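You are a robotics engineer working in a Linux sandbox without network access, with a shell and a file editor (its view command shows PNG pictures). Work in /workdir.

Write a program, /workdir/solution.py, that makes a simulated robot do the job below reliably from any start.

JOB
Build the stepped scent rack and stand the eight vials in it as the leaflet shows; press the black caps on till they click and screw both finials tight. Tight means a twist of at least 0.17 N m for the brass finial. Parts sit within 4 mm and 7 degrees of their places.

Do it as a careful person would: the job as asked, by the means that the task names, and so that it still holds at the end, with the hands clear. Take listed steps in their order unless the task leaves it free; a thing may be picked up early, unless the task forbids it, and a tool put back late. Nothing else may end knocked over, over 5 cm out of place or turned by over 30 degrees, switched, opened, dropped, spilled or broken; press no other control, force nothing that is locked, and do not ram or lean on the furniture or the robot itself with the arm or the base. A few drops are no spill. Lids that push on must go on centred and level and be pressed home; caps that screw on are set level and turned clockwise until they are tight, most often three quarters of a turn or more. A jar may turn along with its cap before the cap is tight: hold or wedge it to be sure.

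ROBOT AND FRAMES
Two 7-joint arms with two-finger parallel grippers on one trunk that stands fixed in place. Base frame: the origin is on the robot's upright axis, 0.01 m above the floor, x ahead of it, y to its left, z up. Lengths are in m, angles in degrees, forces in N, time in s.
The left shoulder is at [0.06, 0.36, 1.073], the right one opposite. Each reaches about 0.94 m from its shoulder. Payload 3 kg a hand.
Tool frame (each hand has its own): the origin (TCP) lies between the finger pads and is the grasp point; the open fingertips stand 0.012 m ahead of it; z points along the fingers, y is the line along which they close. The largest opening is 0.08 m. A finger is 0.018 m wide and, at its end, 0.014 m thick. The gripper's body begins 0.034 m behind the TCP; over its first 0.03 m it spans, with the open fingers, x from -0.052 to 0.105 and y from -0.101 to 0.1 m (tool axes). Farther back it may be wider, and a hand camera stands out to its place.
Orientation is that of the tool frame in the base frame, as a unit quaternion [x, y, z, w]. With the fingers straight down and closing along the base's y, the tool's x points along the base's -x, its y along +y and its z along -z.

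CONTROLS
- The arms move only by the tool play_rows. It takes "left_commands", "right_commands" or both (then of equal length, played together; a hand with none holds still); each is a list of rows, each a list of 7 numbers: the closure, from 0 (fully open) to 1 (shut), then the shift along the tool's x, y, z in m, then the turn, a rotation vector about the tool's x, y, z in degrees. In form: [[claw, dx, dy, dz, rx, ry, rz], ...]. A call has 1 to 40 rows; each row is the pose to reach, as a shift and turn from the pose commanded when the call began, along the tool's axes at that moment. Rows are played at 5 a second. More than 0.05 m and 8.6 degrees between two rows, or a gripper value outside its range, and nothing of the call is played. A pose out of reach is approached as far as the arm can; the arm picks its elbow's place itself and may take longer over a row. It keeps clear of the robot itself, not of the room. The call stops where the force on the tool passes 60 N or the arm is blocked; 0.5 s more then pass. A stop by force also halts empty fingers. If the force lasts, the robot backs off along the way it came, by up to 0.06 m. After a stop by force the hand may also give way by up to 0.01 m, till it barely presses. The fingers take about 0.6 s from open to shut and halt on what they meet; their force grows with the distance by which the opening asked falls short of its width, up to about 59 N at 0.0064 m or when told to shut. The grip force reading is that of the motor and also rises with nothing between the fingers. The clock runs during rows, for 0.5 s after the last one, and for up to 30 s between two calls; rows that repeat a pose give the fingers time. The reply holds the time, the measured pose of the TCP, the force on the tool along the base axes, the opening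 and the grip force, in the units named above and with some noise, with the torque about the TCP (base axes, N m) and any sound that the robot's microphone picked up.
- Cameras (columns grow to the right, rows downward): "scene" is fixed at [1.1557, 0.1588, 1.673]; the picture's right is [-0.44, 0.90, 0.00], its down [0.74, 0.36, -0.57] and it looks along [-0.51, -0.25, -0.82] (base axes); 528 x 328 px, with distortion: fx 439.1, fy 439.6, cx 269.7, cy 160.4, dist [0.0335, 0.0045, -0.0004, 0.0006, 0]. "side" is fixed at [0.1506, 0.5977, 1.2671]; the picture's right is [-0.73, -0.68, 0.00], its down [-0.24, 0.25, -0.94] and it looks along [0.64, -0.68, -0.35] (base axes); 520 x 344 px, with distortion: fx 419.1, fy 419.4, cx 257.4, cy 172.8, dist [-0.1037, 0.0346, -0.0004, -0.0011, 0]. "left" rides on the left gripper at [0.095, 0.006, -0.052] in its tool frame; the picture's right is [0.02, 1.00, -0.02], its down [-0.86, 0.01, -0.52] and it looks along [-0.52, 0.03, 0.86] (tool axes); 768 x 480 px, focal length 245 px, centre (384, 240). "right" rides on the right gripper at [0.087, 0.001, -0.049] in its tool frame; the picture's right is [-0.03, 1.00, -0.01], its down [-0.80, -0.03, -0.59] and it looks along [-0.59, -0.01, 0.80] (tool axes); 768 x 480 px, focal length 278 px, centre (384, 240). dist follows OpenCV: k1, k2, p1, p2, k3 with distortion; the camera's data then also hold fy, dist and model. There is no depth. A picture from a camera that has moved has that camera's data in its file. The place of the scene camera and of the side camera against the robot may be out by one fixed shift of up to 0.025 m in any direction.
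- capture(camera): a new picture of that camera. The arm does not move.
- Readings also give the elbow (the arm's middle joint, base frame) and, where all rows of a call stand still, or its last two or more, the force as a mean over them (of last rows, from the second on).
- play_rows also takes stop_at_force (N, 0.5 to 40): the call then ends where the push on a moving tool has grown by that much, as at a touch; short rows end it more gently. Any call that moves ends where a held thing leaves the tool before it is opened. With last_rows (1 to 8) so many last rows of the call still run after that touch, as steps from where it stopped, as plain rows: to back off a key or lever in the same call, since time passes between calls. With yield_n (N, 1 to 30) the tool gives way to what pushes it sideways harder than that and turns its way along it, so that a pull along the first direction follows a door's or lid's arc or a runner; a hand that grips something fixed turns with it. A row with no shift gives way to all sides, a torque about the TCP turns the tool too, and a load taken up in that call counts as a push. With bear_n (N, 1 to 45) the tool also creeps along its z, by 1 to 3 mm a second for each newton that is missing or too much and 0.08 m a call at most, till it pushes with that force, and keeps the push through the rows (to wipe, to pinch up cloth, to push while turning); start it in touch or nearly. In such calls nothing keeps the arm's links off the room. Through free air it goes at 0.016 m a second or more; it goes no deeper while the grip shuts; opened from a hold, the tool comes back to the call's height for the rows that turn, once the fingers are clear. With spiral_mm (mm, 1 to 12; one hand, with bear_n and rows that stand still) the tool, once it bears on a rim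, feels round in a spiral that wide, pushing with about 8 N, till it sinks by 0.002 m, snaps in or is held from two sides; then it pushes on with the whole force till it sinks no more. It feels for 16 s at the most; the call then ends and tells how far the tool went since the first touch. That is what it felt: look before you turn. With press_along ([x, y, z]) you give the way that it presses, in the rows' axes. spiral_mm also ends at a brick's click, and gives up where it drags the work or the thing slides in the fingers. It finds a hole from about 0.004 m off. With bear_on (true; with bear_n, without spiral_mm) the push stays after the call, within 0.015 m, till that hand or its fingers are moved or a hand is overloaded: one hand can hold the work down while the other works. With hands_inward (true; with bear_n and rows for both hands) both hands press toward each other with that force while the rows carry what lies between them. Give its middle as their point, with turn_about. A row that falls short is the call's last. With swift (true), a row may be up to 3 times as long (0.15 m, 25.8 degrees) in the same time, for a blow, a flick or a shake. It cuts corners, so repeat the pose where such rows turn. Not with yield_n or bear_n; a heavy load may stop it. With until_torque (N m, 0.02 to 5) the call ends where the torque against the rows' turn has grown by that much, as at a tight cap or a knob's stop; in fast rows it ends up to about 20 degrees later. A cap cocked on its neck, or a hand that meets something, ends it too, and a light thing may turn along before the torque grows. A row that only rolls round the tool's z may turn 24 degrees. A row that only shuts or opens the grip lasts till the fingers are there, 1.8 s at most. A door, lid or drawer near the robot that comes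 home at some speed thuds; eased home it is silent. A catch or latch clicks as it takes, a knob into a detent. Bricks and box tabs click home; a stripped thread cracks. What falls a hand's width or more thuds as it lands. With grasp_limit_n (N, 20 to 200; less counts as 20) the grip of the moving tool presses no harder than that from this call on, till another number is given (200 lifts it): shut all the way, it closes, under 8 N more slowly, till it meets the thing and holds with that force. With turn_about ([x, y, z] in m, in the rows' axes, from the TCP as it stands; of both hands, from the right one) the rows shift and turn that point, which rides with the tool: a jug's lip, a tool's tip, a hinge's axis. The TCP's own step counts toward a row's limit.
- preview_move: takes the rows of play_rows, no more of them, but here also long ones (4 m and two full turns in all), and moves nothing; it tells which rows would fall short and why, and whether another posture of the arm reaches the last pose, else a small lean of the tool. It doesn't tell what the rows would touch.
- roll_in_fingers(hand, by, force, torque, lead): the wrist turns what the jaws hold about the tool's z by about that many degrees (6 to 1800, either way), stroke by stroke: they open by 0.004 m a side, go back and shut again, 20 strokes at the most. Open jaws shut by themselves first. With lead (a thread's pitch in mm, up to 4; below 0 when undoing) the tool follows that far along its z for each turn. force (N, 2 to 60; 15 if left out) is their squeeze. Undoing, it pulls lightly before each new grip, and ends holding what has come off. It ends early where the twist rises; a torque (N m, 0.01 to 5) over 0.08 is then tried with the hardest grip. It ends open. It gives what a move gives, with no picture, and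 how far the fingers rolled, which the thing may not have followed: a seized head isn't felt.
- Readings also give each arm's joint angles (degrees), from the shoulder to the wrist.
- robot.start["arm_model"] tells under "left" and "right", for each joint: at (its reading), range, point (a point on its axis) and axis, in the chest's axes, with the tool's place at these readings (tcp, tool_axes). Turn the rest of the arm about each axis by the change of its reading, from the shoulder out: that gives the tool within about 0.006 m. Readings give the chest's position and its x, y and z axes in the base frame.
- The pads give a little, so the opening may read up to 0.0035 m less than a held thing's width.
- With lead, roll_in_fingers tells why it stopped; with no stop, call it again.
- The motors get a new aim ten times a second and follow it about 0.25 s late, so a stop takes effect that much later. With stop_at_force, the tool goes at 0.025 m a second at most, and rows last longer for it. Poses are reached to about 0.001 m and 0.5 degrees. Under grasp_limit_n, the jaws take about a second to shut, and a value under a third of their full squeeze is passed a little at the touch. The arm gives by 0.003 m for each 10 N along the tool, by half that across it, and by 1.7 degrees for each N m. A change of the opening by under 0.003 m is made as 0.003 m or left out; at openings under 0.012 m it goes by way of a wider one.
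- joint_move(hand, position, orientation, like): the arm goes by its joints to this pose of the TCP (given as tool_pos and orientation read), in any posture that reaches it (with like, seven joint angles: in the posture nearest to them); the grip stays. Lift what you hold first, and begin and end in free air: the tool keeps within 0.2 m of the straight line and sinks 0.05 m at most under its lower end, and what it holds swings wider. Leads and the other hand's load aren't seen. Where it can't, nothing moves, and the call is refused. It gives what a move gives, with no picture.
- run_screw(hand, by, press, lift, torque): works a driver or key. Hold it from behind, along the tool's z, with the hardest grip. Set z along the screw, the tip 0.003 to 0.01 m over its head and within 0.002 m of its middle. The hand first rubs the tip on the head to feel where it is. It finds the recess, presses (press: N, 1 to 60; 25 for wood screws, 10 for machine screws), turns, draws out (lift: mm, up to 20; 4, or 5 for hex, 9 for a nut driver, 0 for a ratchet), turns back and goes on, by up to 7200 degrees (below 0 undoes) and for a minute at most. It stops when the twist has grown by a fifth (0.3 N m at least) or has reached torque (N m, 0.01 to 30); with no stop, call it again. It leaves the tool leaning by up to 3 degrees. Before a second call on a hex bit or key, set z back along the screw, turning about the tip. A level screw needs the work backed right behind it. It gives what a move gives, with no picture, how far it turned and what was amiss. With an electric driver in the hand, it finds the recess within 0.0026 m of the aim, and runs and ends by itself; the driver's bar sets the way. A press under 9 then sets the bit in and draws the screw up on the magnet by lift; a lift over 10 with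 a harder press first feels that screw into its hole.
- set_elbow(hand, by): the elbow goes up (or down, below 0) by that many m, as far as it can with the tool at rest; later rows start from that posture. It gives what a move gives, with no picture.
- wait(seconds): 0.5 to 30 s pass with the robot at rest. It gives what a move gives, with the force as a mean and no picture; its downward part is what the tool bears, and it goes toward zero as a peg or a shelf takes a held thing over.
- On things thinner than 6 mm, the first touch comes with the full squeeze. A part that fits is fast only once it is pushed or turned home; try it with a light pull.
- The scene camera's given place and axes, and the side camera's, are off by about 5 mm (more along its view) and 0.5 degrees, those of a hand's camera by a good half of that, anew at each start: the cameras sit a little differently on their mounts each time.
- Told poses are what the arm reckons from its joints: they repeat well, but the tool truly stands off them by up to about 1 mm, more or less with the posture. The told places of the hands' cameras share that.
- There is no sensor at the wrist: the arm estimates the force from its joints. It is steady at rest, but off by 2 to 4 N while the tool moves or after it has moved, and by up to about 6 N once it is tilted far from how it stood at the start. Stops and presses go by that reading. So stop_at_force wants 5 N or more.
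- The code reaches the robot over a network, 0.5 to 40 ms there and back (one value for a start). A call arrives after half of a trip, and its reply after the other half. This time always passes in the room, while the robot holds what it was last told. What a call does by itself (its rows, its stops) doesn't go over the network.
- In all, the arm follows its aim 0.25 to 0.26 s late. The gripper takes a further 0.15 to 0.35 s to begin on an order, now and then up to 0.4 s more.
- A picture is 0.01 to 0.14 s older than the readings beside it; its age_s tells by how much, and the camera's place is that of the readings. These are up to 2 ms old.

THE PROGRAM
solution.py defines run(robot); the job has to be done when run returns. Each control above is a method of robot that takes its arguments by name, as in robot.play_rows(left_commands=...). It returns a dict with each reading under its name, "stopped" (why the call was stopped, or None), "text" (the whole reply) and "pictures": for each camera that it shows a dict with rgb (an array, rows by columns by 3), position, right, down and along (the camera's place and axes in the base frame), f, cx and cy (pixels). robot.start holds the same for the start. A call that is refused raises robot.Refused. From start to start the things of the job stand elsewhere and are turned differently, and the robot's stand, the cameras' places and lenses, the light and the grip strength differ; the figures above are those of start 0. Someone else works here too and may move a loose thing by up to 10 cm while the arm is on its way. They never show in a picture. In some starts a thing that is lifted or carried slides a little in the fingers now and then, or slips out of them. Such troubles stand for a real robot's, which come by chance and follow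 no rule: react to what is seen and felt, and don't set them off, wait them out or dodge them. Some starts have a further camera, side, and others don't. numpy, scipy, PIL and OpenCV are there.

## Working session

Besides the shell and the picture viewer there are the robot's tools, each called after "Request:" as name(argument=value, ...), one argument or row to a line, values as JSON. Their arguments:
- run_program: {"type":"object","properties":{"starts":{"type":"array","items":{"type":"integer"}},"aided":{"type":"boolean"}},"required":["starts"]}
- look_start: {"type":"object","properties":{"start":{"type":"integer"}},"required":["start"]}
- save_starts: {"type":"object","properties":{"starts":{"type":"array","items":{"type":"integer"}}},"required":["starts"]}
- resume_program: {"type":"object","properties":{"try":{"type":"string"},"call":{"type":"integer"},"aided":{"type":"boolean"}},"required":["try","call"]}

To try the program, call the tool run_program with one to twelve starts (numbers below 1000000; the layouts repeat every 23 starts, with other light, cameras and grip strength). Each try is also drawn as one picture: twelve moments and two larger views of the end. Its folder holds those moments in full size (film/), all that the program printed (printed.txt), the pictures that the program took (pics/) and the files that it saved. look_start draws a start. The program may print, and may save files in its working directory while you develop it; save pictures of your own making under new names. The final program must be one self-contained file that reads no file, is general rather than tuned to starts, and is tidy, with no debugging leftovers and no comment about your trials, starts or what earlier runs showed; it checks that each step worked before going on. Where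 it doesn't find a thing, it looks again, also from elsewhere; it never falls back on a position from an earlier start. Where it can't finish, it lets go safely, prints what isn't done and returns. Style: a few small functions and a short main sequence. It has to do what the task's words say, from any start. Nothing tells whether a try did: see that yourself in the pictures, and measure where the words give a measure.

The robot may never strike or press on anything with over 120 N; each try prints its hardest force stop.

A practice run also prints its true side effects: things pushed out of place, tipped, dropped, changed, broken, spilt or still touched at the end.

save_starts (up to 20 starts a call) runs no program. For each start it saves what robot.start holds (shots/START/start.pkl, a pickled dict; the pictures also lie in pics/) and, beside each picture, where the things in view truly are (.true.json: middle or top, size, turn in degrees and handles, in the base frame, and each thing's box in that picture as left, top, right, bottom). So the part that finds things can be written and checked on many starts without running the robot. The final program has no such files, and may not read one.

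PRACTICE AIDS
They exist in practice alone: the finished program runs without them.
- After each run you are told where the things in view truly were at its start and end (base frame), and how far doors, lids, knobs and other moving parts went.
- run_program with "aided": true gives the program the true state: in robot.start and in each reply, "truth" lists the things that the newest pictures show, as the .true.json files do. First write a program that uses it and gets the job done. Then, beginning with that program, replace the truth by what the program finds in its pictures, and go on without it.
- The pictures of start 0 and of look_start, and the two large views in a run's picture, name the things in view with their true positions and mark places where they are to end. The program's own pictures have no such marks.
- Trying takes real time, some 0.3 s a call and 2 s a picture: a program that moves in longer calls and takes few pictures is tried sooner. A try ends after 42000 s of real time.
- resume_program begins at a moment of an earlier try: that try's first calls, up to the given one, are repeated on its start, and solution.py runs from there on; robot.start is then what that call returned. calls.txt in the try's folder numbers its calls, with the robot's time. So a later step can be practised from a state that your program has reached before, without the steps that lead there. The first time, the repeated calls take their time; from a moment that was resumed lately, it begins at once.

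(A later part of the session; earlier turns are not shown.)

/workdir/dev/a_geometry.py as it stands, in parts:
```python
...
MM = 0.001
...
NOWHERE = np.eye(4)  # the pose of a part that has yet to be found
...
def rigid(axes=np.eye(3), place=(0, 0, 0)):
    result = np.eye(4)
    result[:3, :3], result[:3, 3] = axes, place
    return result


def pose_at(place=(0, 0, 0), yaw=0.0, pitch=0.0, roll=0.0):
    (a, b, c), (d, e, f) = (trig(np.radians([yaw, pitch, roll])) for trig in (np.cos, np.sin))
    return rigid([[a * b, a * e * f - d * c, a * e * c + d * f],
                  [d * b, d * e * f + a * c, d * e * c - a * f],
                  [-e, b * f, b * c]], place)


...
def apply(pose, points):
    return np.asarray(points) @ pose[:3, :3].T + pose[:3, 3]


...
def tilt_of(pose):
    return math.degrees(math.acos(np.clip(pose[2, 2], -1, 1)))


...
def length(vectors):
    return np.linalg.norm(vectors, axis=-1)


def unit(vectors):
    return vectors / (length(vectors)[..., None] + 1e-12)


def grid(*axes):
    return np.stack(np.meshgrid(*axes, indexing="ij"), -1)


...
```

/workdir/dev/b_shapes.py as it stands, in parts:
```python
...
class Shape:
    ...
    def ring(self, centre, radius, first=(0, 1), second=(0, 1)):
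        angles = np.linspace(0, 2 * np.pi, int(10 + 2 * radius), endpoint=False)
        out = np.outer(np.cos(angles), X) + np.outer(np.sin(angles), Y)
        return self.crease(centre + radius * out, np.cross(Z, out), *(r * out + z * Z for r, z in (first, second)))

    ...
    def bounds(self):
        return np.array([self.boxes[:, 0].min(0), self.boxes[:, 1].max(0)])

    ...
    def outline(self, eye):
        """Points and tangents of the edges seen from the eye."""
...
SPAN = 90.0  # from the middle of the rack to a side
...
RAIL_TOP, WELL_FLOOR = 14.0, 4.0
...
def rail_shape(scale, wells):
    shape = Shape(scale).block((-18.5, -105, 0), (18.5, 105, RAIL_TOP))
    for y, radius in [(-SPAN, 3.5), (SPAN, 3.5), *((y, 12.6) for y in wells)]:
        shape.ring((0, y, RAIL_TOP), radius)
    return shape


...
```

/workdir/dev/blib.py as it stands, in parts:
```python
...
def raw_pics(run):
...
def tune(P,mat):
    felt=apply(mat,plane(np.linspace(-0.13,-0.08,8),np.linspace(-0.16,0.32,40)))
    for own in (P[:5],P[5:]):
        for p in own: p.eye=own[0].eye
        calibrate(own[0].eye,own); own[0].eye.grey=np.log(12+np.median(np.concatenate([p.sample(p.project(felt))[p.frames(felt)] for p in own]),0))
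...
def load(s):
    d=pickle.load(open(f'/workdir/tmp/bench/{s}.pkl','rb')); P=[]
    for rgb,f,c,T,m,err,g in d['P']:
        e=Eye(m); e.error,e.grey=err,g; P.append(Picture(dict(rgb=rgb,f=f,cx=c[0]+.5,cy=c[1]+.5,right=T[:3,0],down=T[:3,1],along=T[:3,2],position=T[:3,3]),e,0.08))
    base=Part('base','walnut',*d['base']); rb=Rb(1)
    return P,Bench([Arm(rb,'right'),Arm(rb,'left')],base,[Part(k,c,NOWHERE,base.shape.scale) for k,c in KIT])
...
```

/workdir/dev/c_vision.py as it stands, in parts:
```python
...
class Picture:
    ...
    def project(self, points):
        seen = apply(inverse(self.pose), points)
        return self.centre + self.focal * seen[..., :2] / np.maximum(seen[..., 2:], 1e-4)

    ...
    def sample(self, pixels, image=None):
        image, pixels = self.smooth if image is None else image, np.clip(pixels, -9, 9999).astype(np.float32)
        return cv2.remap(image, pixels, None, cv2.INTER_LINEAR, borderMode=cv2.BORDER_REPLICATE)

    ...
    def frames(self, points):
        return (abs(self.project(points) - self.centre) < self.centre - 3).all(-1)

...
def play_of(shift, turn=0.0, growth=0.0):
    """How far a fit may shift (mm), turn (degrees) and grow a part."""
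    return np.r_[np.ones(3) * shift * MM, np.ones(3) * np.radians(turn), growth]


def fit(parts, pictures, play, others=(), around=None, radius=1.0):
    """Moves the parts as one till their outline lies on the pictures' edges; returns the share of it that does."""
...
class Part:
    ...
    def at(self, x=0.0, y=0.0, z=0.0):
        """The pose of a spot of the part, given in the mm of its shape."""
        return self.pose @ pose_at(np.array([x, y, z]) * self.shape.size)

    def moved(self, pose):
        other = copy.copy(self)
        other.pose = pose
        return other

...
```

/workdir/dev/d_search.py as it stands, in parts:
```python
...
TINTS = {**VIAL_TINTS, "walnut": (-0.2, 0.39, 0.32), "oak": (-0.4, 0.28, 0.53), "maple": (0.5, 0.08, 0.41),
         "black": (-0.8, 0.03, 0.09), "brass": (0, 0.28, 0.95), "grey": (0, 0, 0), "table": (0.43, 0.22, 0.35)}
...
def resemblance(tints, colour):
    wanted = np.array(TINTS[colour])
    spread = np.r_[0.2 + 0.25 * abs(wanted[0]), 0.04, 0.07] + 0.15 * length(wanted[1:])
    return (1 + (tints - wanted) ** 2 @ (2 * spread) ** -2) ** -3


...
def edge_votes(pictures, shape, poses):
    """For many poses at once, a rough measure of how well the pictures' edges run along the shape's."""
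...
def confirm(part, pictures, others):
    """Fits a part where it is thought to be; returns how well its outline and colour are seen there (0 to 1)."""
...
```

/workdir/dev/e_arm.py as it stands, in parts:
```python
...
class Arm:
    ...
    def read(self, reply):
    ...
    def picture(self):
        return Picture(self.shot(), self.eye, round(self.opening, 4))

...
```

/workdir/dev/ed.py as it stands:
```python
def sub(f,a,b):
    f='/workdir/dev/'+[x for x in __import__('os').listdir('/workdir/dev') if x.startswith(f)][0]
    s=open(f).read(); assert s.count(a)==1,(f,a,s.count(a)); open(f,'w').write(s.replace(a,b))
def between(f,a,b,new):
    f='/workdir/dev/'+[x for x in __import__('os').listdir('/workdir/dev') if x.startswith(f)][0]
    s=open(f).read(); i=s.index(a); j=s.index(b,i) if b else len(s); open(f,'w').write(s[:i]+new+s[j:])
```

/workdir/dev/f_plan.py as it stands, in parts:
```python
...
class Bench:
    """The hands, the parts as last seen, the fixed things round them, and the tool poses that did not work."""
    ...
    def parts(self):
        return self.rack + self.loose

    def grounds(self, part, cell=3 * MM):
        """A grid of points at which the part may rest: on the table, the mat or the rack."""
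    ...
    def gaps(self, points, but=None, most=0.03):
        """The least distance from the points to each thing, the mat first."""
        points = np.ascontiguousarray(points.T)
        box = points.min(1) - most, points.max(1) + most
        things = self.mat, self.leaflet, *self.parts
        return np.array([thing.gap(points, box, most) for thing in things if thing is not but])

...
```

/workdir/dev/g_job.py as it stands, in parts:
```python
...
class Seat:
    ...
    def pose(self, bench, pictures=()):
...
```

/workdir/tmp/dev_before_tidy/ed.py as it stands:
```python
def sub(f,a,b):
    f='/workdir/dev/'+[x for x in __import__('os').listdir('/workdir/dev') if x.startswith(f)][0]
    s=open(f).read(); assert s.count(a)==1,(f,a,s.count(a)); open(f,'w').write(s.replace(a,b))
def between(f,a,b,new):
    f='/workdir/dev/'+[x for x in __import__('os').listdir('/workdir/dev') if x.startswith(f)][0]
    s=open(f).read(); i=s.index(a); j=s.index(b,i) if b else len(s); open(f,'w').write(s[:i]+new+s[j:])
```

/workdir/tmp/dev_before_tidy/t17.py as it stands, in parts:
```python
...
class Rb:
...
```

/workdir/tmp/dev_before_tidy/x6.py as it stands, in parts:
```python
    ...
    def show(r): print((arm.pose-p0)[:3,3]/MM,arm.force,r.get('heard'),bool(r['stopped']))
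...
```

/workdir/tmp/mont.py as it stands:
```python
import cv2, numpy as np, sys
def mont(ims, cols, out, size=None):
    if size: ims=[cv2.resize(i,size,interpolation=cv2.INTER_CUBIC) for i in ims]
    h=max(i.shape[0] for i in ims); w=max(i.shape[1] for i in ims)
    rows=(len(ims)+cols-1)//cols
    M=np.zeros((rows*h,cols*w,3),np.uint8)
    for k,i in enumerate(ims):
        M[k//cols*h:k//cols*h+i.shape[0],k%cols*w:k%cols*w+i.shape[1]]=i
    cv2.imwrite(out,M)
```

View /workdir/tmp/m.png

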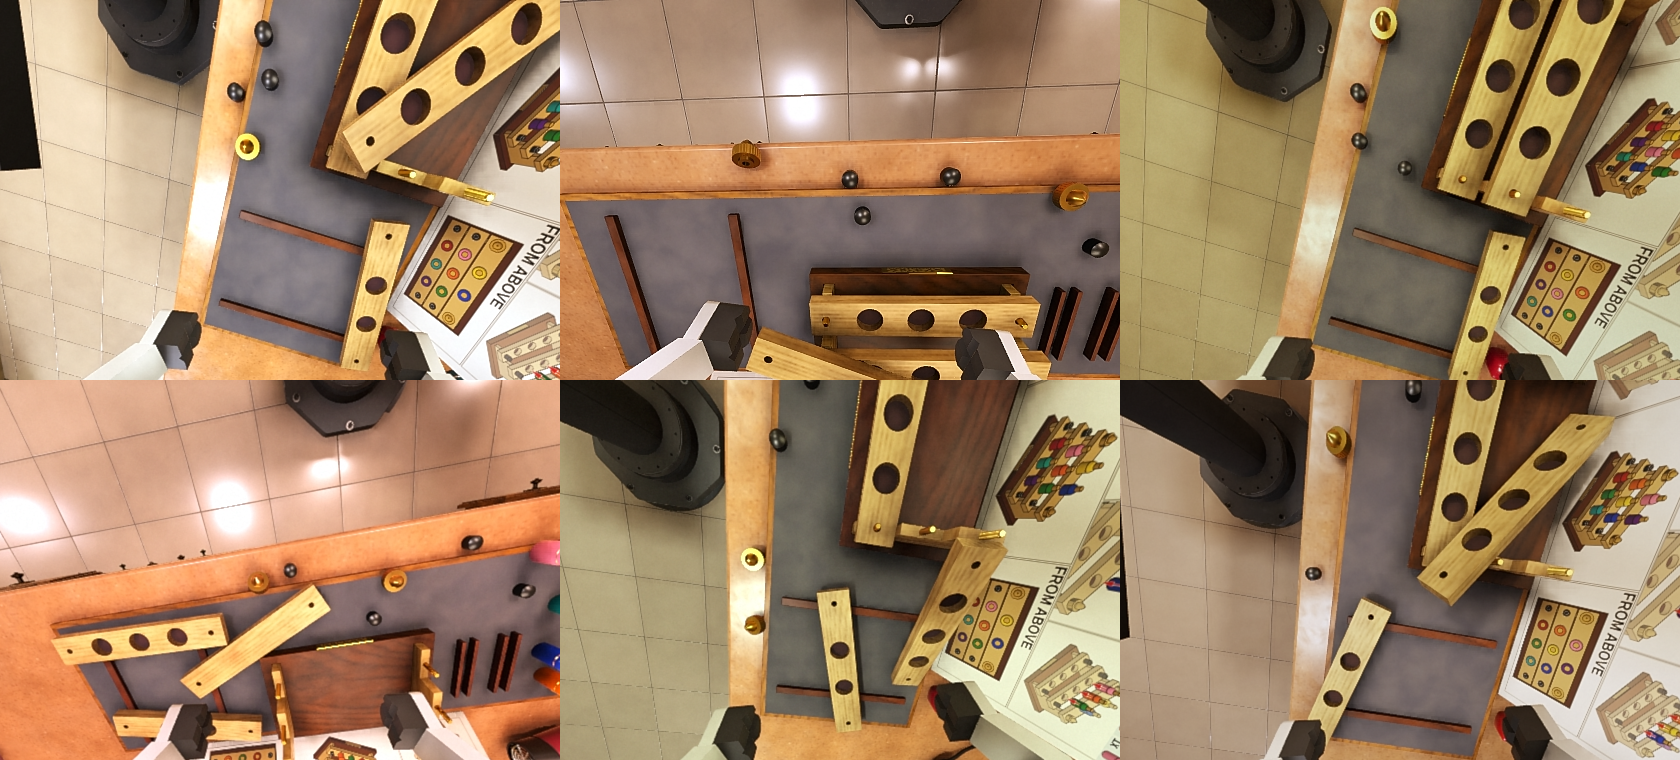

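```bash
cd /workdir
cat dev/devlib.py | cut -c1-220; grep -A40 "310/77" runs/041_start10/printed.txt | cut -c1-130 | grep -v -E "rack|mouth|lower [1-9]" | head -30; grep -E "pin|DONE|TROUBLE" runs/041_start10/printed.txt | tail -8
```

```text
import glob,pickle,sys,json,os,time
sys.path.insert(0,'/workdir/tmp')
from mont import mont
for f in sorted(glob.glob('/workdir/dev/[a-z]_*.py')): exec(compile(open(f).read(),f,'exec'))
np.set_printoptions(precision=4,suppress=True,linewidth=170)
STARTS=[1,3,4,5,7,8,9,11,14,16,19,21]
def eye_for(s,h):
    st=pickle.load(open(f'/workdir/shots/{s}/start.pkl','rb'))
    T=rigid(Rotation.from_quat(st[h+'_orientation']).as_matrix(),st[h+'_tool_pos'])
    return Eye(inverse(T)@told_pose(st['pictures'][h]))
def pics(d,names,eye):
    out=[]
    for n in names:
        p=pickle.load(open(f'/workdir/runs/{d}/{n}.pkl','rb')); out.append(Picture(p,eye,p['open']))
    return out
def survey_set(s,redo=False):
    R=pics(f'006_start{s}','o0 o1 o2 s0 s1 s2 s3 s4'.split(),eye_for(s,'right')); L=pics(f'006_start{s}','s5 s6 s7'.split(),eye_for(s,'left'))
    f=f'/workdir/tmp/err{s}.pkl'
    if redo or not os.path.exists(f):
        calibrate(R[0].eye,R); calibrate(L[0].eye,L); pickle.dump((R[0].eye.error,L[0].eye.error),open(f,'wb'))
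    R[0].eye.error,L[0].eye.error=pickle.load(open(f,'rb'))
    return R,L,pickle.load(open(f'/workdir/runs/006_start{s}/truth.pkl','rb'))
def draw(pic,parts,zoom=1,around=None,size=(640,400),hand=False):
    c=pic.centre if around is None else pic.project(np.array(around))
    A=np.array([[-zoom,0,size[0]/2+zoom*c[0]],[0,-zoom,size[1]/2+zoom*c[1]]],float)
    im=cv2.warpAffine(pic.rgb[...,::-1].copy(),A,size,flags=cv2.INTER_CUBIC)
    P=[apply(pic.tool,pic.hand.creases[:,0])] if hand else []
    for part in parts:
        p=apply(part.pose,part.shape.outline(apply(inverse(part.pose),pic.pose[:3,3]))[0]); P.append(p[pic.shows(p,[o for o in parts if o is not part])])
    for p in P:
        for u in pic.project(p)@A[:,:2].T+A[:,2]:
            if abs(u).max()<5000: cv2.circle(im,tuple(int(round(k*8)) for k in u),6 if zoom>1.5 else 3,(0,255,0),-1,cv2.LINE_AA,3)
    return im
def white(P):
    P[0].eye.grey=np.log(np.percentile([p.rgb[::8,::8] for p in P[:3]],97,axis=(0,1,2))+12)-(0.78,0.83,0.84)
def truth_parts(T,sc):
    out=[]
    for k in T:
        n=k['name']; kind='side' if 'side' in n else 'vial' if 'vial' in n else 'cap' if 'cap' in n else n
        col={'side':'oak','cap':'black','vial':n.split()[0]}.get(kind,'maple')
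        p=Part(kind,col,pose_at(yaw=k['yaw']+90),sc); p.pose=shifted(p.pose,k['centre']-p.middle); p.tilt=k['tilt']; out.append(p)
    return out
def load_parts(s): return [Part(*a) for a in pickle.load(open(f'/workdir/tmp/parts{s}.pkl','rb'))]
def setup(s):
    R,L,T=survey_set(s); P=R[3:]+L
    base=Part('base','walnut',*pickle.load(open(f'/workdir/tmp/base{s}.pkl','rb'))); sc=base.shape.scale
    pts=apply(base.pose,grid(np.linspace(-140,-80,8),np.linspace(-170,340,40),[0])[:,:,0]*sc*MM)
    for Q in (R,L):
        Q[0].eye.grey=np.log(12+np.median(np.concatenate([p.sample(p.project(pts))[p.frames(pts)] for p in Q]),0))
    mat=Part('mat','grey',base.at(-38.5),sc)
    g=apply(mat.pose,grid(np.arange(-.19,.17,.003),np.arange(-.44,.44,.003),[0])[:,:,0])
    g[...,2]-=0.008*(mat.gaps(g)>0.007)
    return R,L,T,P,base,sc,mat,g
def rp(run,n):
    d=pickle.load(open(glob.glob(f'/workdir/runs/{run}*/p{n:03d}.pkl')[0] if '_' not in str(run) else f'/workdir/runs/{run}/p{n:03d}.pkl','rb'))
    e=Eye(d['eye'][0]); e.error,e.grey=d['eye'][1:]; T=d['told']
    p=Picture(dict(rgb=cv2.imdecode(d['png'],1),f=d['f'],cx=d['centre'][0]+.5,cy=d['centre'][1]+.5,right=T[:3,0],down=T[:3,1],along=T[:3,2],position=T[:3,3]),e,round(d['open'],4))
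    p.d=d
    if 'parts' in d:
        p.parts=[Part(*a) for a in d['parts']]; p.rack=p.parts[:d['rack']]
        for q,h in zip(p.parts,d['held']): q.held=h
    return p
def held_cases(run,kind=None):
    "pairs of in-hand pictures with the part (nominal held pose)"
    out=[]
    for l in open(f'/workdir/runs/{run}/printed.txt'):
        w=l.split()
        if len(w)>2 and w[1]=='held' and w[2]!='again' and (kind is None or kind in l):
            n=int(w[0].split('/')[1]); P=[rp(run,n-1),rp(run,n)]
            q=[q for q in P[0].parts[P[0].d['rack']:] if q.held is not None][0]
            for v in P: v.told,v.tool=v.eye.mount,np.eye(4)
            out.append((P,q.moved(q.held)))
    return out
def look_cases(run,kind):
    out=[]; L=[l.split() for l in open(f'/workdir/runs/{run}/printed.txt')]
    for i,w in enumerate(L):
        if len(w)>2 and w[1]=='settled' and kind in w:
            n=int(w[0].split('/')[1]); P=[rp(run,n-1),rp(run,n)]
            try: after=rp(run,n+1)
            except Exception: continue
            q=[q for q,o in zip(after.parts,P[1].parts) if abs(q.pose-o.pose).max()>0][0]
            out.append((P,q,[o for o in after.parts if o is not q]))
    return out
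NOTES={}
def note(tag,*a): NOTES[tag]=a
310/77 DROPPED 8
310/77 TROUBLE brass finial: it slipped
brass finial: it slipped
325/82 calibrated 0.69 0.69 0.69
338/87 calibrated 0.7 0.7 0.7
338/87 found black cap 0.63 [ 569.4 -235.7  822.4] yaw 171.9 tilt 91
338/87 found brass finial 0.62 [ 769.2 -379.8  941.5] yaw -11.9 tilt 0
338/87 plan right 1[w24/34 33/0>43/0]
346/89 settled brass finial 0.81 d[ 0.6  0.5 -0.2] r[0. 0. 0.]
351/89 lower 0 [-0.   0.8 -0.4] 
352/89 grip 23.5 24.2
355/90 held brass finial 0.55 d[0.2 0.  0.7] r[ 0.  -0.1  0. ]
356/90 OFF [-1.   0.  -4.5] [ 0.1 -0.  -0. ] 
359/90 pin 8.566516078971075
360/90 lower 0 [ 0.1  0.3 12.1] touch
383/91 held brass finial 0.68 d[ 0.1 -0.  -0.4] r[ 0.  -0.2 -0. ]
384/91 OFF [-0.5  0.2 -4.5] [0.3 0.1 0.1] 
387/91 pin 8.543687527739928
388/91 lower 0 [-0.7 -0.5 12. ] touch
387/91 pin 8.543687527739928
415/92 pin 8.95751910857756
437/92 TROUBLE brass finial: it does not go into its place
488/105 TROUBLE brass finial: it slipped out of the fingers
536/118 pin -0.761139462557181
600/130 TROUBLE brass finial: it slipped
649/143 pin -0.7699293667724483
658/145 DONE 
```

```bash
cd /workdir; cat > dev/dlib.py <<'EOF'
"cases of dropped parts: overviews after a drop"
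exec(open('/workdir/dev/blib.py').read())
CASES={'041_start2':([53,63,73,83],(732,-271,877)),'041_start3':([70,82,94,106],(760,-152,918)),'041_start4':([56,66,76,86],(791,-170,900)),
 '041_start6':([36,48,60,72],(668,-335,840)),'041_start7':([53,63,73,83],(815,-300,873)),'041_start12':([65,75,85,95],(715,-177,884))}
def case(run,n,kind='rail'):
    P=[rp(run,k) for k in range(n-9,n+1)]; p=P[-1]; mat=p.d['mat']
    f=f'/workdir/tmp/bench/eye_{run}_{n}.pkl'
    if not os.path.exists(f): tune(P,mat); pickle.dump([(q.eye.error,q.eye.grey) for q in P],open(f,'wb'))
    for q,e in zip(P,pickle.load(open(f,'rb'))): q.eye.error,q.eye.grey=e
    rb=Rb(1); B=Bench([Arm(rb,'right'),Arm(rb,'left')],p.parts[0].moved(mat),p.parts[p.d['rack']:]); B.base=p.parts[0]; B.rack=p.rack
    part=[q for q in B.loose if q.held is not None][0]; part.pose=NOWHERE
    return P,B,part
def case122(j):
    A=raw_pics('037_start122'); k=[i for i,p in enumerate(A) if p.d['call']==(163,202,240,268)[j]][0]; P=A[k:k+10]
    P0,B,part=case('041_start7',53); tune(P,B.mat.pose); fit(B.rack,P,play_of(3,1),B.parts)
    return P,B,part
def all_cases():
    for run,(ns,t) in CASES.items():
        for n in ns: yield (f'{run[9:]}/{n}',*case(run,n),np.array(t)*MM)
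    for j in range(4): yield (f'122/{j}',*case122(j),np.array((765,-252,873))*MM)
EOF
cat > dev/t41.py <<'EOF'
exec(open('/workdir/dev/dlib.py').read())
def unexplained(picture, colour, others):
    """For each pixel, how much it shows that colour where no known part accounts for it."""
    small=picture.smooth[::2,::2]
    tints=(np.log(small + 12) - picture.eye.grey) @ np.array([[0.4, 1, 0], [0.4, -1, 1], [0.2, 0, -1]])
    like=resemblance(tints, colour) / (0.1 + sum(resemblance(tints, each) for each in TINTS))
    return like
ims=[]
for name,P,B,part,t in itertools.islice(all_cases(),0,None,4):
    ims.append(np.hstack([np.uint8(255*unexplained(P[k],'maple',B.parts)) for k in (0,1,3,4)]))
cv2.imwrite('/workdir/tmp/m.png',cv2.resize(np.vstack(ims),None,fx=.8,fy=.8,interpolation=cv2.INTER_AREA))
EOF
time python dev/t41.py
```

```text
real	1m46.865s
user	1m59.294s
sys	0m8.273s
```

View /workdir/tmp/m.png

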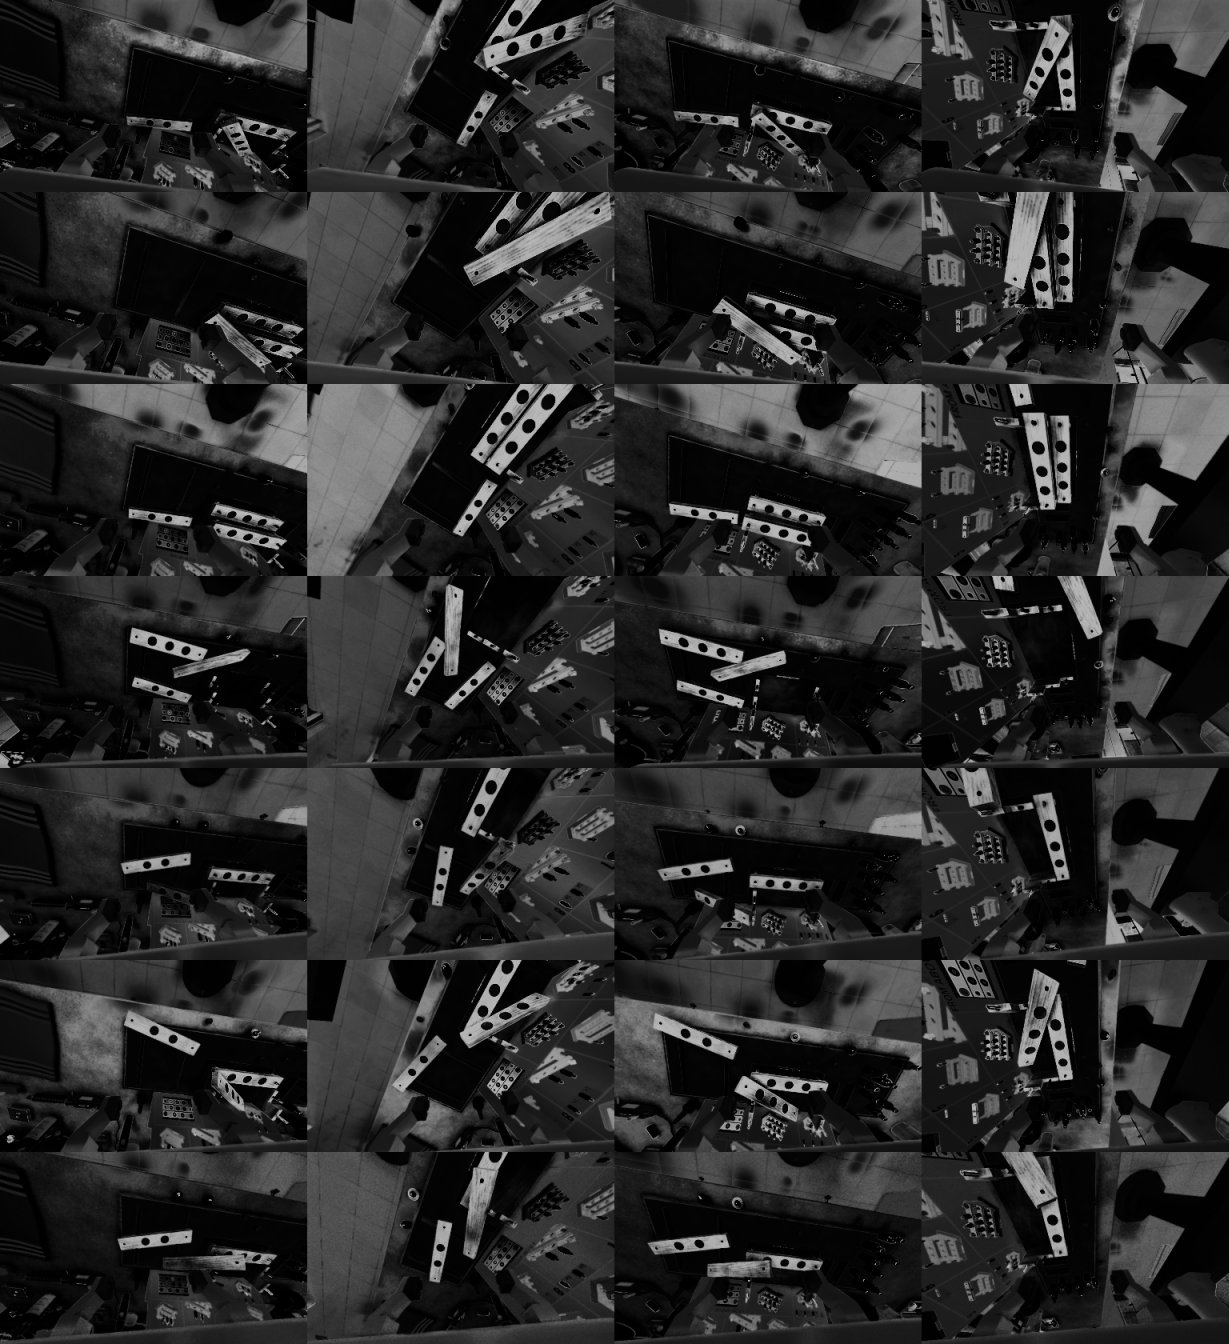

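```bash
cd /workdir; cat > dev/t42.py <<'EOF'
exec(open('/workdir/dev/dlib.py').read())
def spare_wood(picture, others):
    """For each pixel, how much it looks like light wood that no known part accounts for."""
    tints=(np.log(picture.smooth + 12) - picture.eye.grey) @ np.array([[0.4, 1, 0], [0.4, -1, 1], [0.2, 0, -1]])
    like=(resemblance(tints, 'maple')+resemblance(tints, 'oak')) / (0.1 + sum(resemblance(tints, each) for each in TINTS))
    weight=np.ones(like.shape)
    for other in others:
        if other.colour in ('maple','oak'):
            pixels=np.clip(picture.project(apply(other.pose, other.shape.skin)),-2000,3000).astype(np.int32)
            cv2.fillConvexPoly(weight, cv2.convexHull(pixels), 0.3)
    return np.float32(like*weight)

def tumbled(part, pictures, ground, others):
    rng, maps = np.random.default_rng(0), [spare_wood(p, others) for p in pictures]
    centre = part.shape.bounds.mean(0)
    skin = rng.permutation(part.shape.skin)[:60] - centre
    def merit(points):
        seen = np.array([p.frames(points) for p in pictures])
        like = np.array([p.sample(p.project(points), m) for p, m in zip(pictures, maps)])
        return ((like * seen).sum(0) / (seen.sum(0) + 1)).mean(1)
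    places = rng.choice(ground.reshape(-1, 3), 30000) + rng.uniform(0, 0.12, (30000, 1)) * Z
    places = places[np.argsort(-merit(places[:, None]))[:N]]
    turns, merits = Rotation.from_euler('yxz', rng.uniform(-1, 1, (N, 3)) * (3.2, 0.5, 3.2)).as_matrix(), np.zeros(N)
    for spread in np.geomspace(1, 0.05, IT):
        n=len(places)
        tp, tt = places + rng.normal(size=(n, 3)) * 0.02 * spread, turns @ Rotation.from_rotvec(rng.normal(size=(n, 3)) * spread * (0.4,1.5,0.4)).as_matrix()
        m = merit(skin @ tt.transpose(0, 2, 1) + tp[:, None])
        better = m > merits
        places[better], turns[better], merits[better] = tp[better], tt[better], m[better]
        keep=np.argsort(-merits)[:max(30,int(n*.98))]
        places,turns,merits=places[keep],turns[keep],merits[keep]
    return [(m, rigid(t, p) @ pose_at(-centre)) for m, t, p in zip(merits, turns, places)]
N,IT=600,250
if __name__=='__main__':
  for name,P,B,part,t in all_cases():
    t0=time.time(); others=[q for q in B.parts if q is not part]
    F=tumbled(part,P,B.grounds(part)[0],others); t0=time.time()-t0
    d=[length(part.moved(p).middle-t)/MM for m,p in F]
    print(name,'%.0fs'%t0,' '.join('%.2f/%.0f'%(F[i][0],d[i]) for i in (0,1,2,5,10,20,29)),'best rank',np.argmax(np.array(d)<15),'%.0f'%min(d),flush=True)
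EOF
time python dev/t42.py
```

```text
2/53 3s 0.50/633 0.50/633 0.50/607 0.50/636 0.50/613 0.50/570 0.49/603 best rank 0 570
2/63 4s 0.45/616 0.45/594 0.45/602 0.45/648 0.44/597 0.44/568 0.43/563 best rank 0 539
2/73 5s 0.50/656 0.50/627 0.50/609 0.49/609 0.49/589 0.49/579 0.48/566 best rank 0 562
2/83 5s 0.45/556 0.45/547 0.45/541 0.44/529 0.44/536 0.44/559 0.43/558 best rank 0 529
3/70 4s 0.41/101 0.41/83 0.41/106 0.41/98 0.41/93 0.40/100 0.39/55 best rank 0 46
3/82 4s 0.47/77 0.46/75 0.46/95 0.46/85 0.45/101 0.45/59 0.44/69 best rank 0 52
3/94 5s 0.37/101 0.37/101 0.37/53 0.37/97 0.37/100 0.36/94 0.35/76 best rank 0 53
3/106 5s 0.45/81 0.45/84 0.45/81 0.44/79 0.44/84 0.43/54 0.43/61 best rank 0 49
4/56 5s 0.52/608 0.52/573 0.52/597 0.51/305 0.51/309 0.51/292 0.51/338 best rank 0 288
4/66 5s 0.50/595 0.50/580 0.50/559 0.48/459 0.48/232 0.48/238 0.47/405 best rank 0 232
4/76 4s 0.52/549 0.52/558 0.52/580 0.51/285 0.51/275 0.51/301 0.51/322 best rank 0 274
4/86 5s 0.49/589 0.49/397 0.49/519 0.48/435 0.48/397 0.48/495 0.47/299 best rank 0 299
6/36 5s 0.47/8 0.47/7 0.47/3 0.47/4 0.46/7 0.46/7 0.45/1 best rank 0 1
6/48 5s 0.56/7 0.56/7 0.56/2 0.55/4 0.55/4 0.55/2 0.54/8 best rank 0 2
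6/60 5s 0.54/2 0.54/2 0.54/2 0.54/4 0.54/6 0.53/5 0.52/6 best rank 0 2
6/72 5s 0.56/2 0.56/2 0.55/6 0.55/2 0.55/3 0.55/6 0.54/10 best rank 0 2
7/53 5s 0.51/854 0.51/862 0.51/855 0.50/816 0.50/817 0.49/777 0.48/757 best rank 0 757
7/63 5s 0.43/824 0.43/822 0.42/813 0.41/772 0.40/759 0.39/735 0.38/694 best rank 0 694
7/73 5s 0.49/846 0.49/838 0.49/829 0.48/804 0.48/782 0.47/767 0.46/762 best rank 0 740
7/83 4s 0.39/790 0.39/798 0.39/788 0.39/747 0.38/722 0.38/706 0.37/668 best rank 0 668
12/65 3s 0.49/600 0.49/586 0.49/582 0.49/595 0.49/594 0.49/568 0.48/603 best rank 0 560
12/75 5s 0.45/583 0.44/590 0.44/570 0.44/565 0.44/551 0.44/538 0.43/586 best rank 0 530
12/85 4s 0.49/581 0.49/581 0.49/577 0.49/585 0.49/600 0.49/614 0.48/620 best rank 0 567
12/95 4s 0.46/577 0.46/578 0.46/586 0.46/571 0.46/569 0.45/594 0.45/612 best rank 0 546
122/0 5s 0.35/15 0.35/17 0.35/36 0.35/39 0.34/22 0.34/27 0.33/77 best rank 0 6
122/1 5s 0.39/44 0.38/33 0.38/30 0.38/14 0.38/60 0.38/80 0.36/50 best rank 4 5
122/2 5s 0.37/15 0.37/18 0.37/20 0.37/34 0.36/17 0.35/9 0.34/79 best rank 16 6
122/3 5s 0.38/10 0.37/68 0.37/13 0.37/7 0.37/56 0.36/23 0.35/674 best rank 0 6
real	2m42.242s
user	2m43.747s
sys	0m1.899s
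```

```bash
cd /workdir; cat > dev/t43.py <<'EOF'
exec(open('/workdir/dev/dlib.py').read())
def line_votes(pictures, points, tangents):
    votes, count = 0, 1
    for picture in pictures:
        pixels, seen = picture.project(points), picture.frames(points)
        u, v = unit(picture.project(points + 1e-4 * tangents) - pixels).transpose(2, 0, 1)
        flow = picture.sample(pixels, picture.flow)
        votes += (seen * (flow[..., 0] * (v * v - u * u) - flow[..., 1] * 2 * u * v)).mean(1)
        count += seen.mean(1)
    return votes / count

def long_edges(pictures):
    """The ends of straight edges in space, from straight lines that two pictures show."""
    views, edges = [], []
    for picture in pictures:
        lines = cv2.createLineSegmentDetector().detect(picture.rgb[..., 1].copy())[0].reshape(-1, 2, 2)
        views.append((picture.pose[:3, 3], picture.rays(lines[length(lines[:, 1] - lines[:, 0]) > 50])))
    for (eye, rays), (other_eye, other_rays) in itertools.permutations(views, 2):
        normals = np.cross(other_rays[:, 0], other_rays[:, 1])
        depths = (normals @ (other_eye - eye))[:, None, None] / np.tensordot(normals, rays, (1, 2))
        edges.append((eye + depths[..., None] * rays).reshape(-1, 2, 3))
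    return np.concatenate(edges)

def tumbled(part, pictures, ground, others):
    ends = long_edges(pictures); n0=len(ends)
    spans, (low, high) = ends[:, 1] - ends[:, 0], part.shape.bounds
    inside = ((ends > ground.min((0, 1))) & (ends < ground.max((0, 1)) + 0.1 * Z)).all((1, 2))
    ends = ends[inside & (length(spans) > 0.06) & (length(spans) < 0.215)]
    points = np.linspace(ends[:, 0], ends[:, 1], 12, axis=1)
    along = unit(ends[:, 1] - ends[:, 0])
    votes = line_votes(pictures, points, along[:, None]) * (np.min([other.gaps(points) for other in others], 0) > 3 * MM).mean(1)
    for _ in range(6):
        best = votes.argmax(); y = along[best]; x = unit(np.cross(y, Z)); middle=ends[best].mean(0)
        slack = high[1] - length(ends[best, 1] - middle)
        anchors = grid((low[0], high[0]), np.linspace(-slack, slack, 9), (low[2], high[2])).reshape(-1, 3)
        out=[]
        for roll in range(0, 360, 10):
            poses = np.array([rigid(np.stack([x, y, np.cross(x, y)], 1), middle) @ pose_at(pitch=roll) @ pose_at(-a) for a in anchors])
            merits = edge_votes(pictures, part.shape, poses)
            out.append((merits.max(), poses[merits.argmax()],votes[best]))
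        yield from sorted(out,key=first_of)[-3:]
        votes[length(np.cross(ends - middle, y)).max(1) < 5 * MM] = 0
if __name__=='__main__':
  for name,P,B,part,t in all_cases():
    t0=time.time(); others=[q for q in B.parts if q is not part]+[B.mat,B.leaflet]
    F=sorted(tumbled(part,P,B.grounds(part)[0],others),key=first_of)[::-1]; t0=time.time()-t0
    d=[length(part.moved(p).middle-t)/MM for m,p,v in F]
    print(name,'%.0fs'%t0,' '.join('%.2f/%.2f/%.0f/%.0f'%(F[i][2],F[i][0],d[i],tilt_of(F[i][1])) for i in range(3)),'best rank',np.argmax(np.array(d)<8),'%.0f'%min(d),flush=True)
EOF
time python dev/t43.py
```

```text
2/53 5s 0.64/0.40/5/168 0.60/0.40/5/164 0.66/0.40/7/168 best rank 0 5
2/63 4s 0.61/0.39/59/179 0.67/0.38/61/170 0.67/0.37/79/60 best rank 0 59
2/73 5s 0.66/0.42/3/169 0.66/0.42/3/11 0.66/0.41/1/15 best rank 0 1
2/83 4s 0.62/0.41/1/15 0.64/0.39/3/169 0.62/0.39/1/165 best rank 0 1
3/70 4s 0.60/0.45/83/179 0.58/0.42/7/179 0.60/0.37/72/140 best rank 1 7
3/82 4s 0.56/0.45/77/180 0.57/0.43/12/180 0.55/0.43/282/90 best rank 0 9
3/94 4s 0.52/0.36/3/180 0.57/0.31/75/160 0.57/0.30/76/150 best rank 0 3
3/106 4s 0.60/0.51/79/179 0.63/0.45/86/180 0.57/0.42/7/180 best rank 2 7
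4/56 5s 0.56/0.45/3/179 0.59/0.43/46/179 0.66/0.43/5/180 best rank 0 3
4/66 5s 0.57/0.40/3/180 0.64/0.40/35/90 0.64/0.38/5/180 best rank 0 3
4/76 5s 0.65/0.47/2/179 0.62/0.46/1/180 0.65/0.42/2/1 best rank 0 1
4/86 5s 0.58/0.50/46/180 0.58/0.43/46/140 0.66/0.42/2/180 best rank 2 2
6/36 4s 0.61/0.41/8/150 0.61/0.39/7/179 0.60/0.39/154/178 best rank 0 7
6/48 3s 0.69/0.57/3/178 0.68/0.57/5/178 0.68/0.46/8/160 best rank 0 3
6/60 4s 0.64/0.52/2/178 0.63/0.51/1/178 0.63/0.41/7/160 best rank 0 1
6/72 3s 0.69/0.60/2/178 0.66/0.54/5/178 0.66/0.46/4/170 best rank 0 2
7/53 3s 0.67/0.53/194/180 0.67/0.46/194/0 0.67/0.46/194/170 best rank 0 69
7/63 3s 0.59/0.44/200/178 0.62/0.43/198/178 0.62/0.40/198/130 best rank 6 4
7/73 3s 0.60/0.52/195/180 0.54/0.46/196/170 0.60/0.46/195/10 best rank 0 195
7/83 3s 0.61/0.51/195/180 0.61/0.42/195/10 0.61/0.42/195/170 best rank 0 195
12/65 4s 0.68/0.45/65/180 0.71/0.39/3/138 0.71/0.39/3/42 best rank 1 2
12/75 4s 0.57/0.48/253/180 0.68/0.41/1/129 0.68/0.40/1/51 best rank 1 1
12/85 4s 0.62/0.35/203/100 0.62/0.35/203/90 0.57/0.34/204/100 best rank 0 8
12/95 4s 0.56/0.45/69/180 0.70/0.40/3/129 0.70/0.37/3/138 best rank 1 2
122/0 4s 0.62/0.45/136/180 0.62/0.42/136/170 0.62/0.42/135/150 best rank 0 131
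122/1 5s 0.57/0.34/4/127 0.61/0.33/77/128 0.61/0.33/77/119 best rank 0 3
122/2 3s 0.60/0.36/118/90 0.60/0.35/137/110 0.64/0.35/120/110 best rank 0 118
122/3 3s 0.61/0.40/6/127 0.61/0.38/3/136 0.62/0.37/8/127 best rank 0 1
real	2m20.679s
user	2m18.423s
sys	0m6.596s
```

```bash
cd /workdir; python - <<'EOF'
exec(open('dev/ed.py').read())
sub('b_','''    for y, radius in [(-SPAN, 3.5), (SPAN, 3.5), *((y, 12.6) for y in wells)]:
        shape.ring((0, y, RAIL_TOP), radius)
''','''    for y in wells:
        shape.ring((0, y, RAIL_TOP), 12.6)
    for y in (-SPAN, SPAN):
        shape.ring((0, y, RAIL_TOP), 3.5).ring((0, y, 0), 3.5, (0, -1), (0, -1))
''')
s=open('dev/t43.py').read()
s=s.replace('def long_edges(pictures):','def long_edges(pictures, others):').replace('long_edges(pictures);','long_edges(pictures, others);')
s=s.replace('''        views.append((picture.pose[:3, 3], picture.rays(lines[length(lines[:, 1] - lines[:, 0]) > 50])))
''','''        lines = lines[length(lines[:, 1] - lines[:, 0]) > 35]
        known = picture.project(np.concatenate([other.outline(picture, ())[0] for other in others]))
        fresh = np.median(length(np.linspace(lines[:, :1], lines[:, 1:], 7) - known).min(2), 0) > 4
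        views.append((picture.pose[:3, 3], picture.rays(lines[fresh])))
''').replace('range(6)','range(16)').replace('range(0, 360, 10)','range(90, 270, 10)').replace('[-3:]','[-1:]').replace('> 0.06','> 0.04')
s=s[:s.index("    d=[length")]+'''    R=[]
    for m,p,v in F[:10]:
        q=part.moved(p); a=confirm(q,P,B.parts); u=q.moved(q.at(z=14)@pose_at(pitch=180)); b=confirm(u,P,B.parts)
        R.append((a,b,m,length(q.middle-t)/MM,tilt_of(u.pose),B.gaps(apply(q.pose,q.shape.skin),part).min()/MM,len(R)))
    print(name,'%.0fs'%t0,' | '.join('%.2f %.2f m%.2f d%.0f t%.0f g%.0f #%d'%r for r in [max(R),max([r for r in R if r[3]>10],default=max(R))]),flush=True)
'''
open('dev/t43.py','w').write(s)
EOF
time python dev/t43.py
```

```text
Traceback (most recent call last):
  File "/workdir/dev/t43.py", line 49, in <module>
    F=sorted(tumbled(part,P,B.grounds(part)[0],others),key=first_of)[::-1]; t0=time.time()-t0
      ~~~~~~^^^^^^^^^^^^^^^^^^^^^^^^^^^^^^^^^^^^^^^^^^^^^^^^^^^^^^^^
  File "/workdir/dev/t43.py", line 34, in tumbled
    votes = line_votes(pictures, points, along[:, None]) * (np.min([other.gaps(points) for other in others], 0) > 3 * MM).mean(1)
            ~~~~~~~~~~^^^^^^^^^^^^^^^^^^^^^^^^^^^^^^^^^^
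  File "/workdir/dev/t43.py", line 7, in line_votes
    flow = picture.sample(pixels, picture.flow)
  File "/workdir/dev/c_vision.py", line 43, in sample
    return cv2.remap(image, pixels, None, cv2.INTER_LINEAR, borderMode=cv2.BORDER_REPLICATE)
           ~~~~~~~~~^^^^^^^^^^^^^^^^^^^^^^^^^^^^^^^^^^^^^^^^^^^^^^^^^^^^^^^^^^^^^^^^^^^^^^^^
cv2.error: OpenCV(4.12.0) /io/opencv/modules/imgproc/src/imgwarp.cpp:1713: error: (-215:Assertion failed) dst.cols < SHRT_MAX && dst.rows < SHRT_MAX && src.cols < SHRT_MAX && src.rows < SHRT_MAX in function 'remap'


real	0m3.668s
user	0m3.354s
sys	0m0.507s
```

```bash
cd /workdir; python - <<'EOF'
s=open('dev/t43.py').read()
s=s.replace('''        edges.append((eye + depths[..., None] * rays).reshape(-1, 2, 3))
''','''        ends = eye + depths[..., None] * rays
        sights = other_rays[:, None] - unit(ends.mean(2, keepdims=True) - other_eye)
        edges.append(ends[sights.prod(2).sum(2) < 0])
''')
open('dev/t43.py','w').write(s)
EOF
time python dev/t43.py
```

```text
2/53 6s 0.74 0.75 m0.35 d1 t14 g1 #1 | 0.00 0.00 m0.33 d321 t93 g-20 #3
2/63 5s 0.78 0.79 m0.29 d2 t14 g0 #5 | 0.33 0.38 m0.30 d43 t94 g-8 #4
2/73 5s 0.79 0.81 m0.33 d1 t14 g-1 #1 | 0.22 0.34 m0.26 d314 t89 g-20 #3
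2/83 4s 0.80 0.82 m0.33 d2 t14 g0 #4 | 0.31 0.26 m0.23 d209 t76 g-19 #8
3/70 6s 0.74 0.58 m0.31 d2 t0 g-2 #2 | 0.37 0.35 m0.20 d199 t46 g-33 #6
3/82 5s 0.71 0.53 m0.35 d2 t0 g-2 #1 | 0.34 0.32 m0.30 d175 t108 g-19 #3
3/94 4s 0.66 0.53 m0.28 d1 t1 g-1 #0 | 0.38 0.37 m0.19 d214 t62 g-19 #3
3/106 4s 0.71 0.54 m0.46 d1 t0 g-2 #0 | 0.53 0.40 m0.35 d18 t0 g-2 #2
4/56 5s 0.80 0.82 m0.35 d1 t0 g-1 #2 | 0.41 0.54 m0.34 d37 t104 g-7 #4
4/66 6s 0.80 0.79 m0.33 d1 t0 g-1 #3 | 0.52 0.51 m0.42 d35 t87 g-7 #0
4/76 5s 0.80 0.80 m0.36 d1 t0 g-1 #1 | 0.42 0.34 m0.30 d39 t28 g-7 #5
4/86 4s 0.71 0.73 m0.34 d1 t0 g-1 #3 | 0.46 0.53 m0.36 d35 t96 g-6 #2
6/36 5s 0.63 0.44 m0.28 d9 t31 g-1 #2 | 0.29 0.32 m0.27 d96 t105 g-19 #3
6/48 5s 0.74 0.50 m0.53 d2 t3 g-2 #1 | 0.00 0.00 m0.24 d324 t81 g-19 #2
6/60 5s 0.63 0.44 m0.46 d1 t3 g1 #0 | 0.00 0.00 m0.26 d201 t139 g-19 #3
6/72 5s 0.76 0.53 m0.50 d1 t2 g0 #0 | 0.55 0.65 m0.38 d142 t104 g-19 #2
7/53 5s 0.29 0.27 m0.19 d160 t93 g-19 #9 | 0.29 0.27 m0.19 d160 t93 g-19 #9
7/63 3s 0.63 0.68 m0.25 d1 t26 g-2 #2 | 0.26 0.00 m0.24 d390 t84 g-15 #3
7/73 3s 0.42 0.38 m0.25 d48 t46 g-19 #2 | 0.42 0.38 m0.25 d48 t46 g-19 #2
7/83 4s 0.73 0.73 m0.28 d1 t26 g-2 #1 | 0.46 0.54 m0.29 d128 t13 g-19 #0
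12/65 4s 0.65 0.70 m0.35 d1 t45 g-0 #0 | 0.41 0.34 m0.21 d208 t52 g-37 #8
12/75 4s 0.73 0.76 m0.36 d1 t45 g-1 #0 | 0.38 0.28 m0.29 d279 t77 g-19 #3
12/85 4s 0.69 0.75 m0.29 d1 t45 g-0 #1 | 0.49 0.35 m0.23 d26 t47 g-0 #5
12/95 4s 0.69 0.72 m0.35 d1 t45 g-0 #0 | 0.41 0.51 m0.24 d37 t82 g-12 #5
122/0 4s 0.68 0.49 m0.32 d4 t39 g-0 #1 | 0.37 0.38 m0.27 d145 t27 g-18 #3
122/1 3s 0.52 0.39 m0.32 d2 t38 g-3 #0 | 0.31 0.27 m0.20 d182 t65 g-19 #9
122/2 3s 0.68 0.48 m0.30 d1 t36 g-1 #2 | 0.00 0.43 m0.34 d129 t61 g-15 #1
122/3 5s 0.54 0.40 m0.34 d2 t37 g-2 #0 | 0.32 0.29 m0.23 d197 t98 g-19 #8
real	5m6.565s
user	5m2.876s
sys	0m6.781s
```

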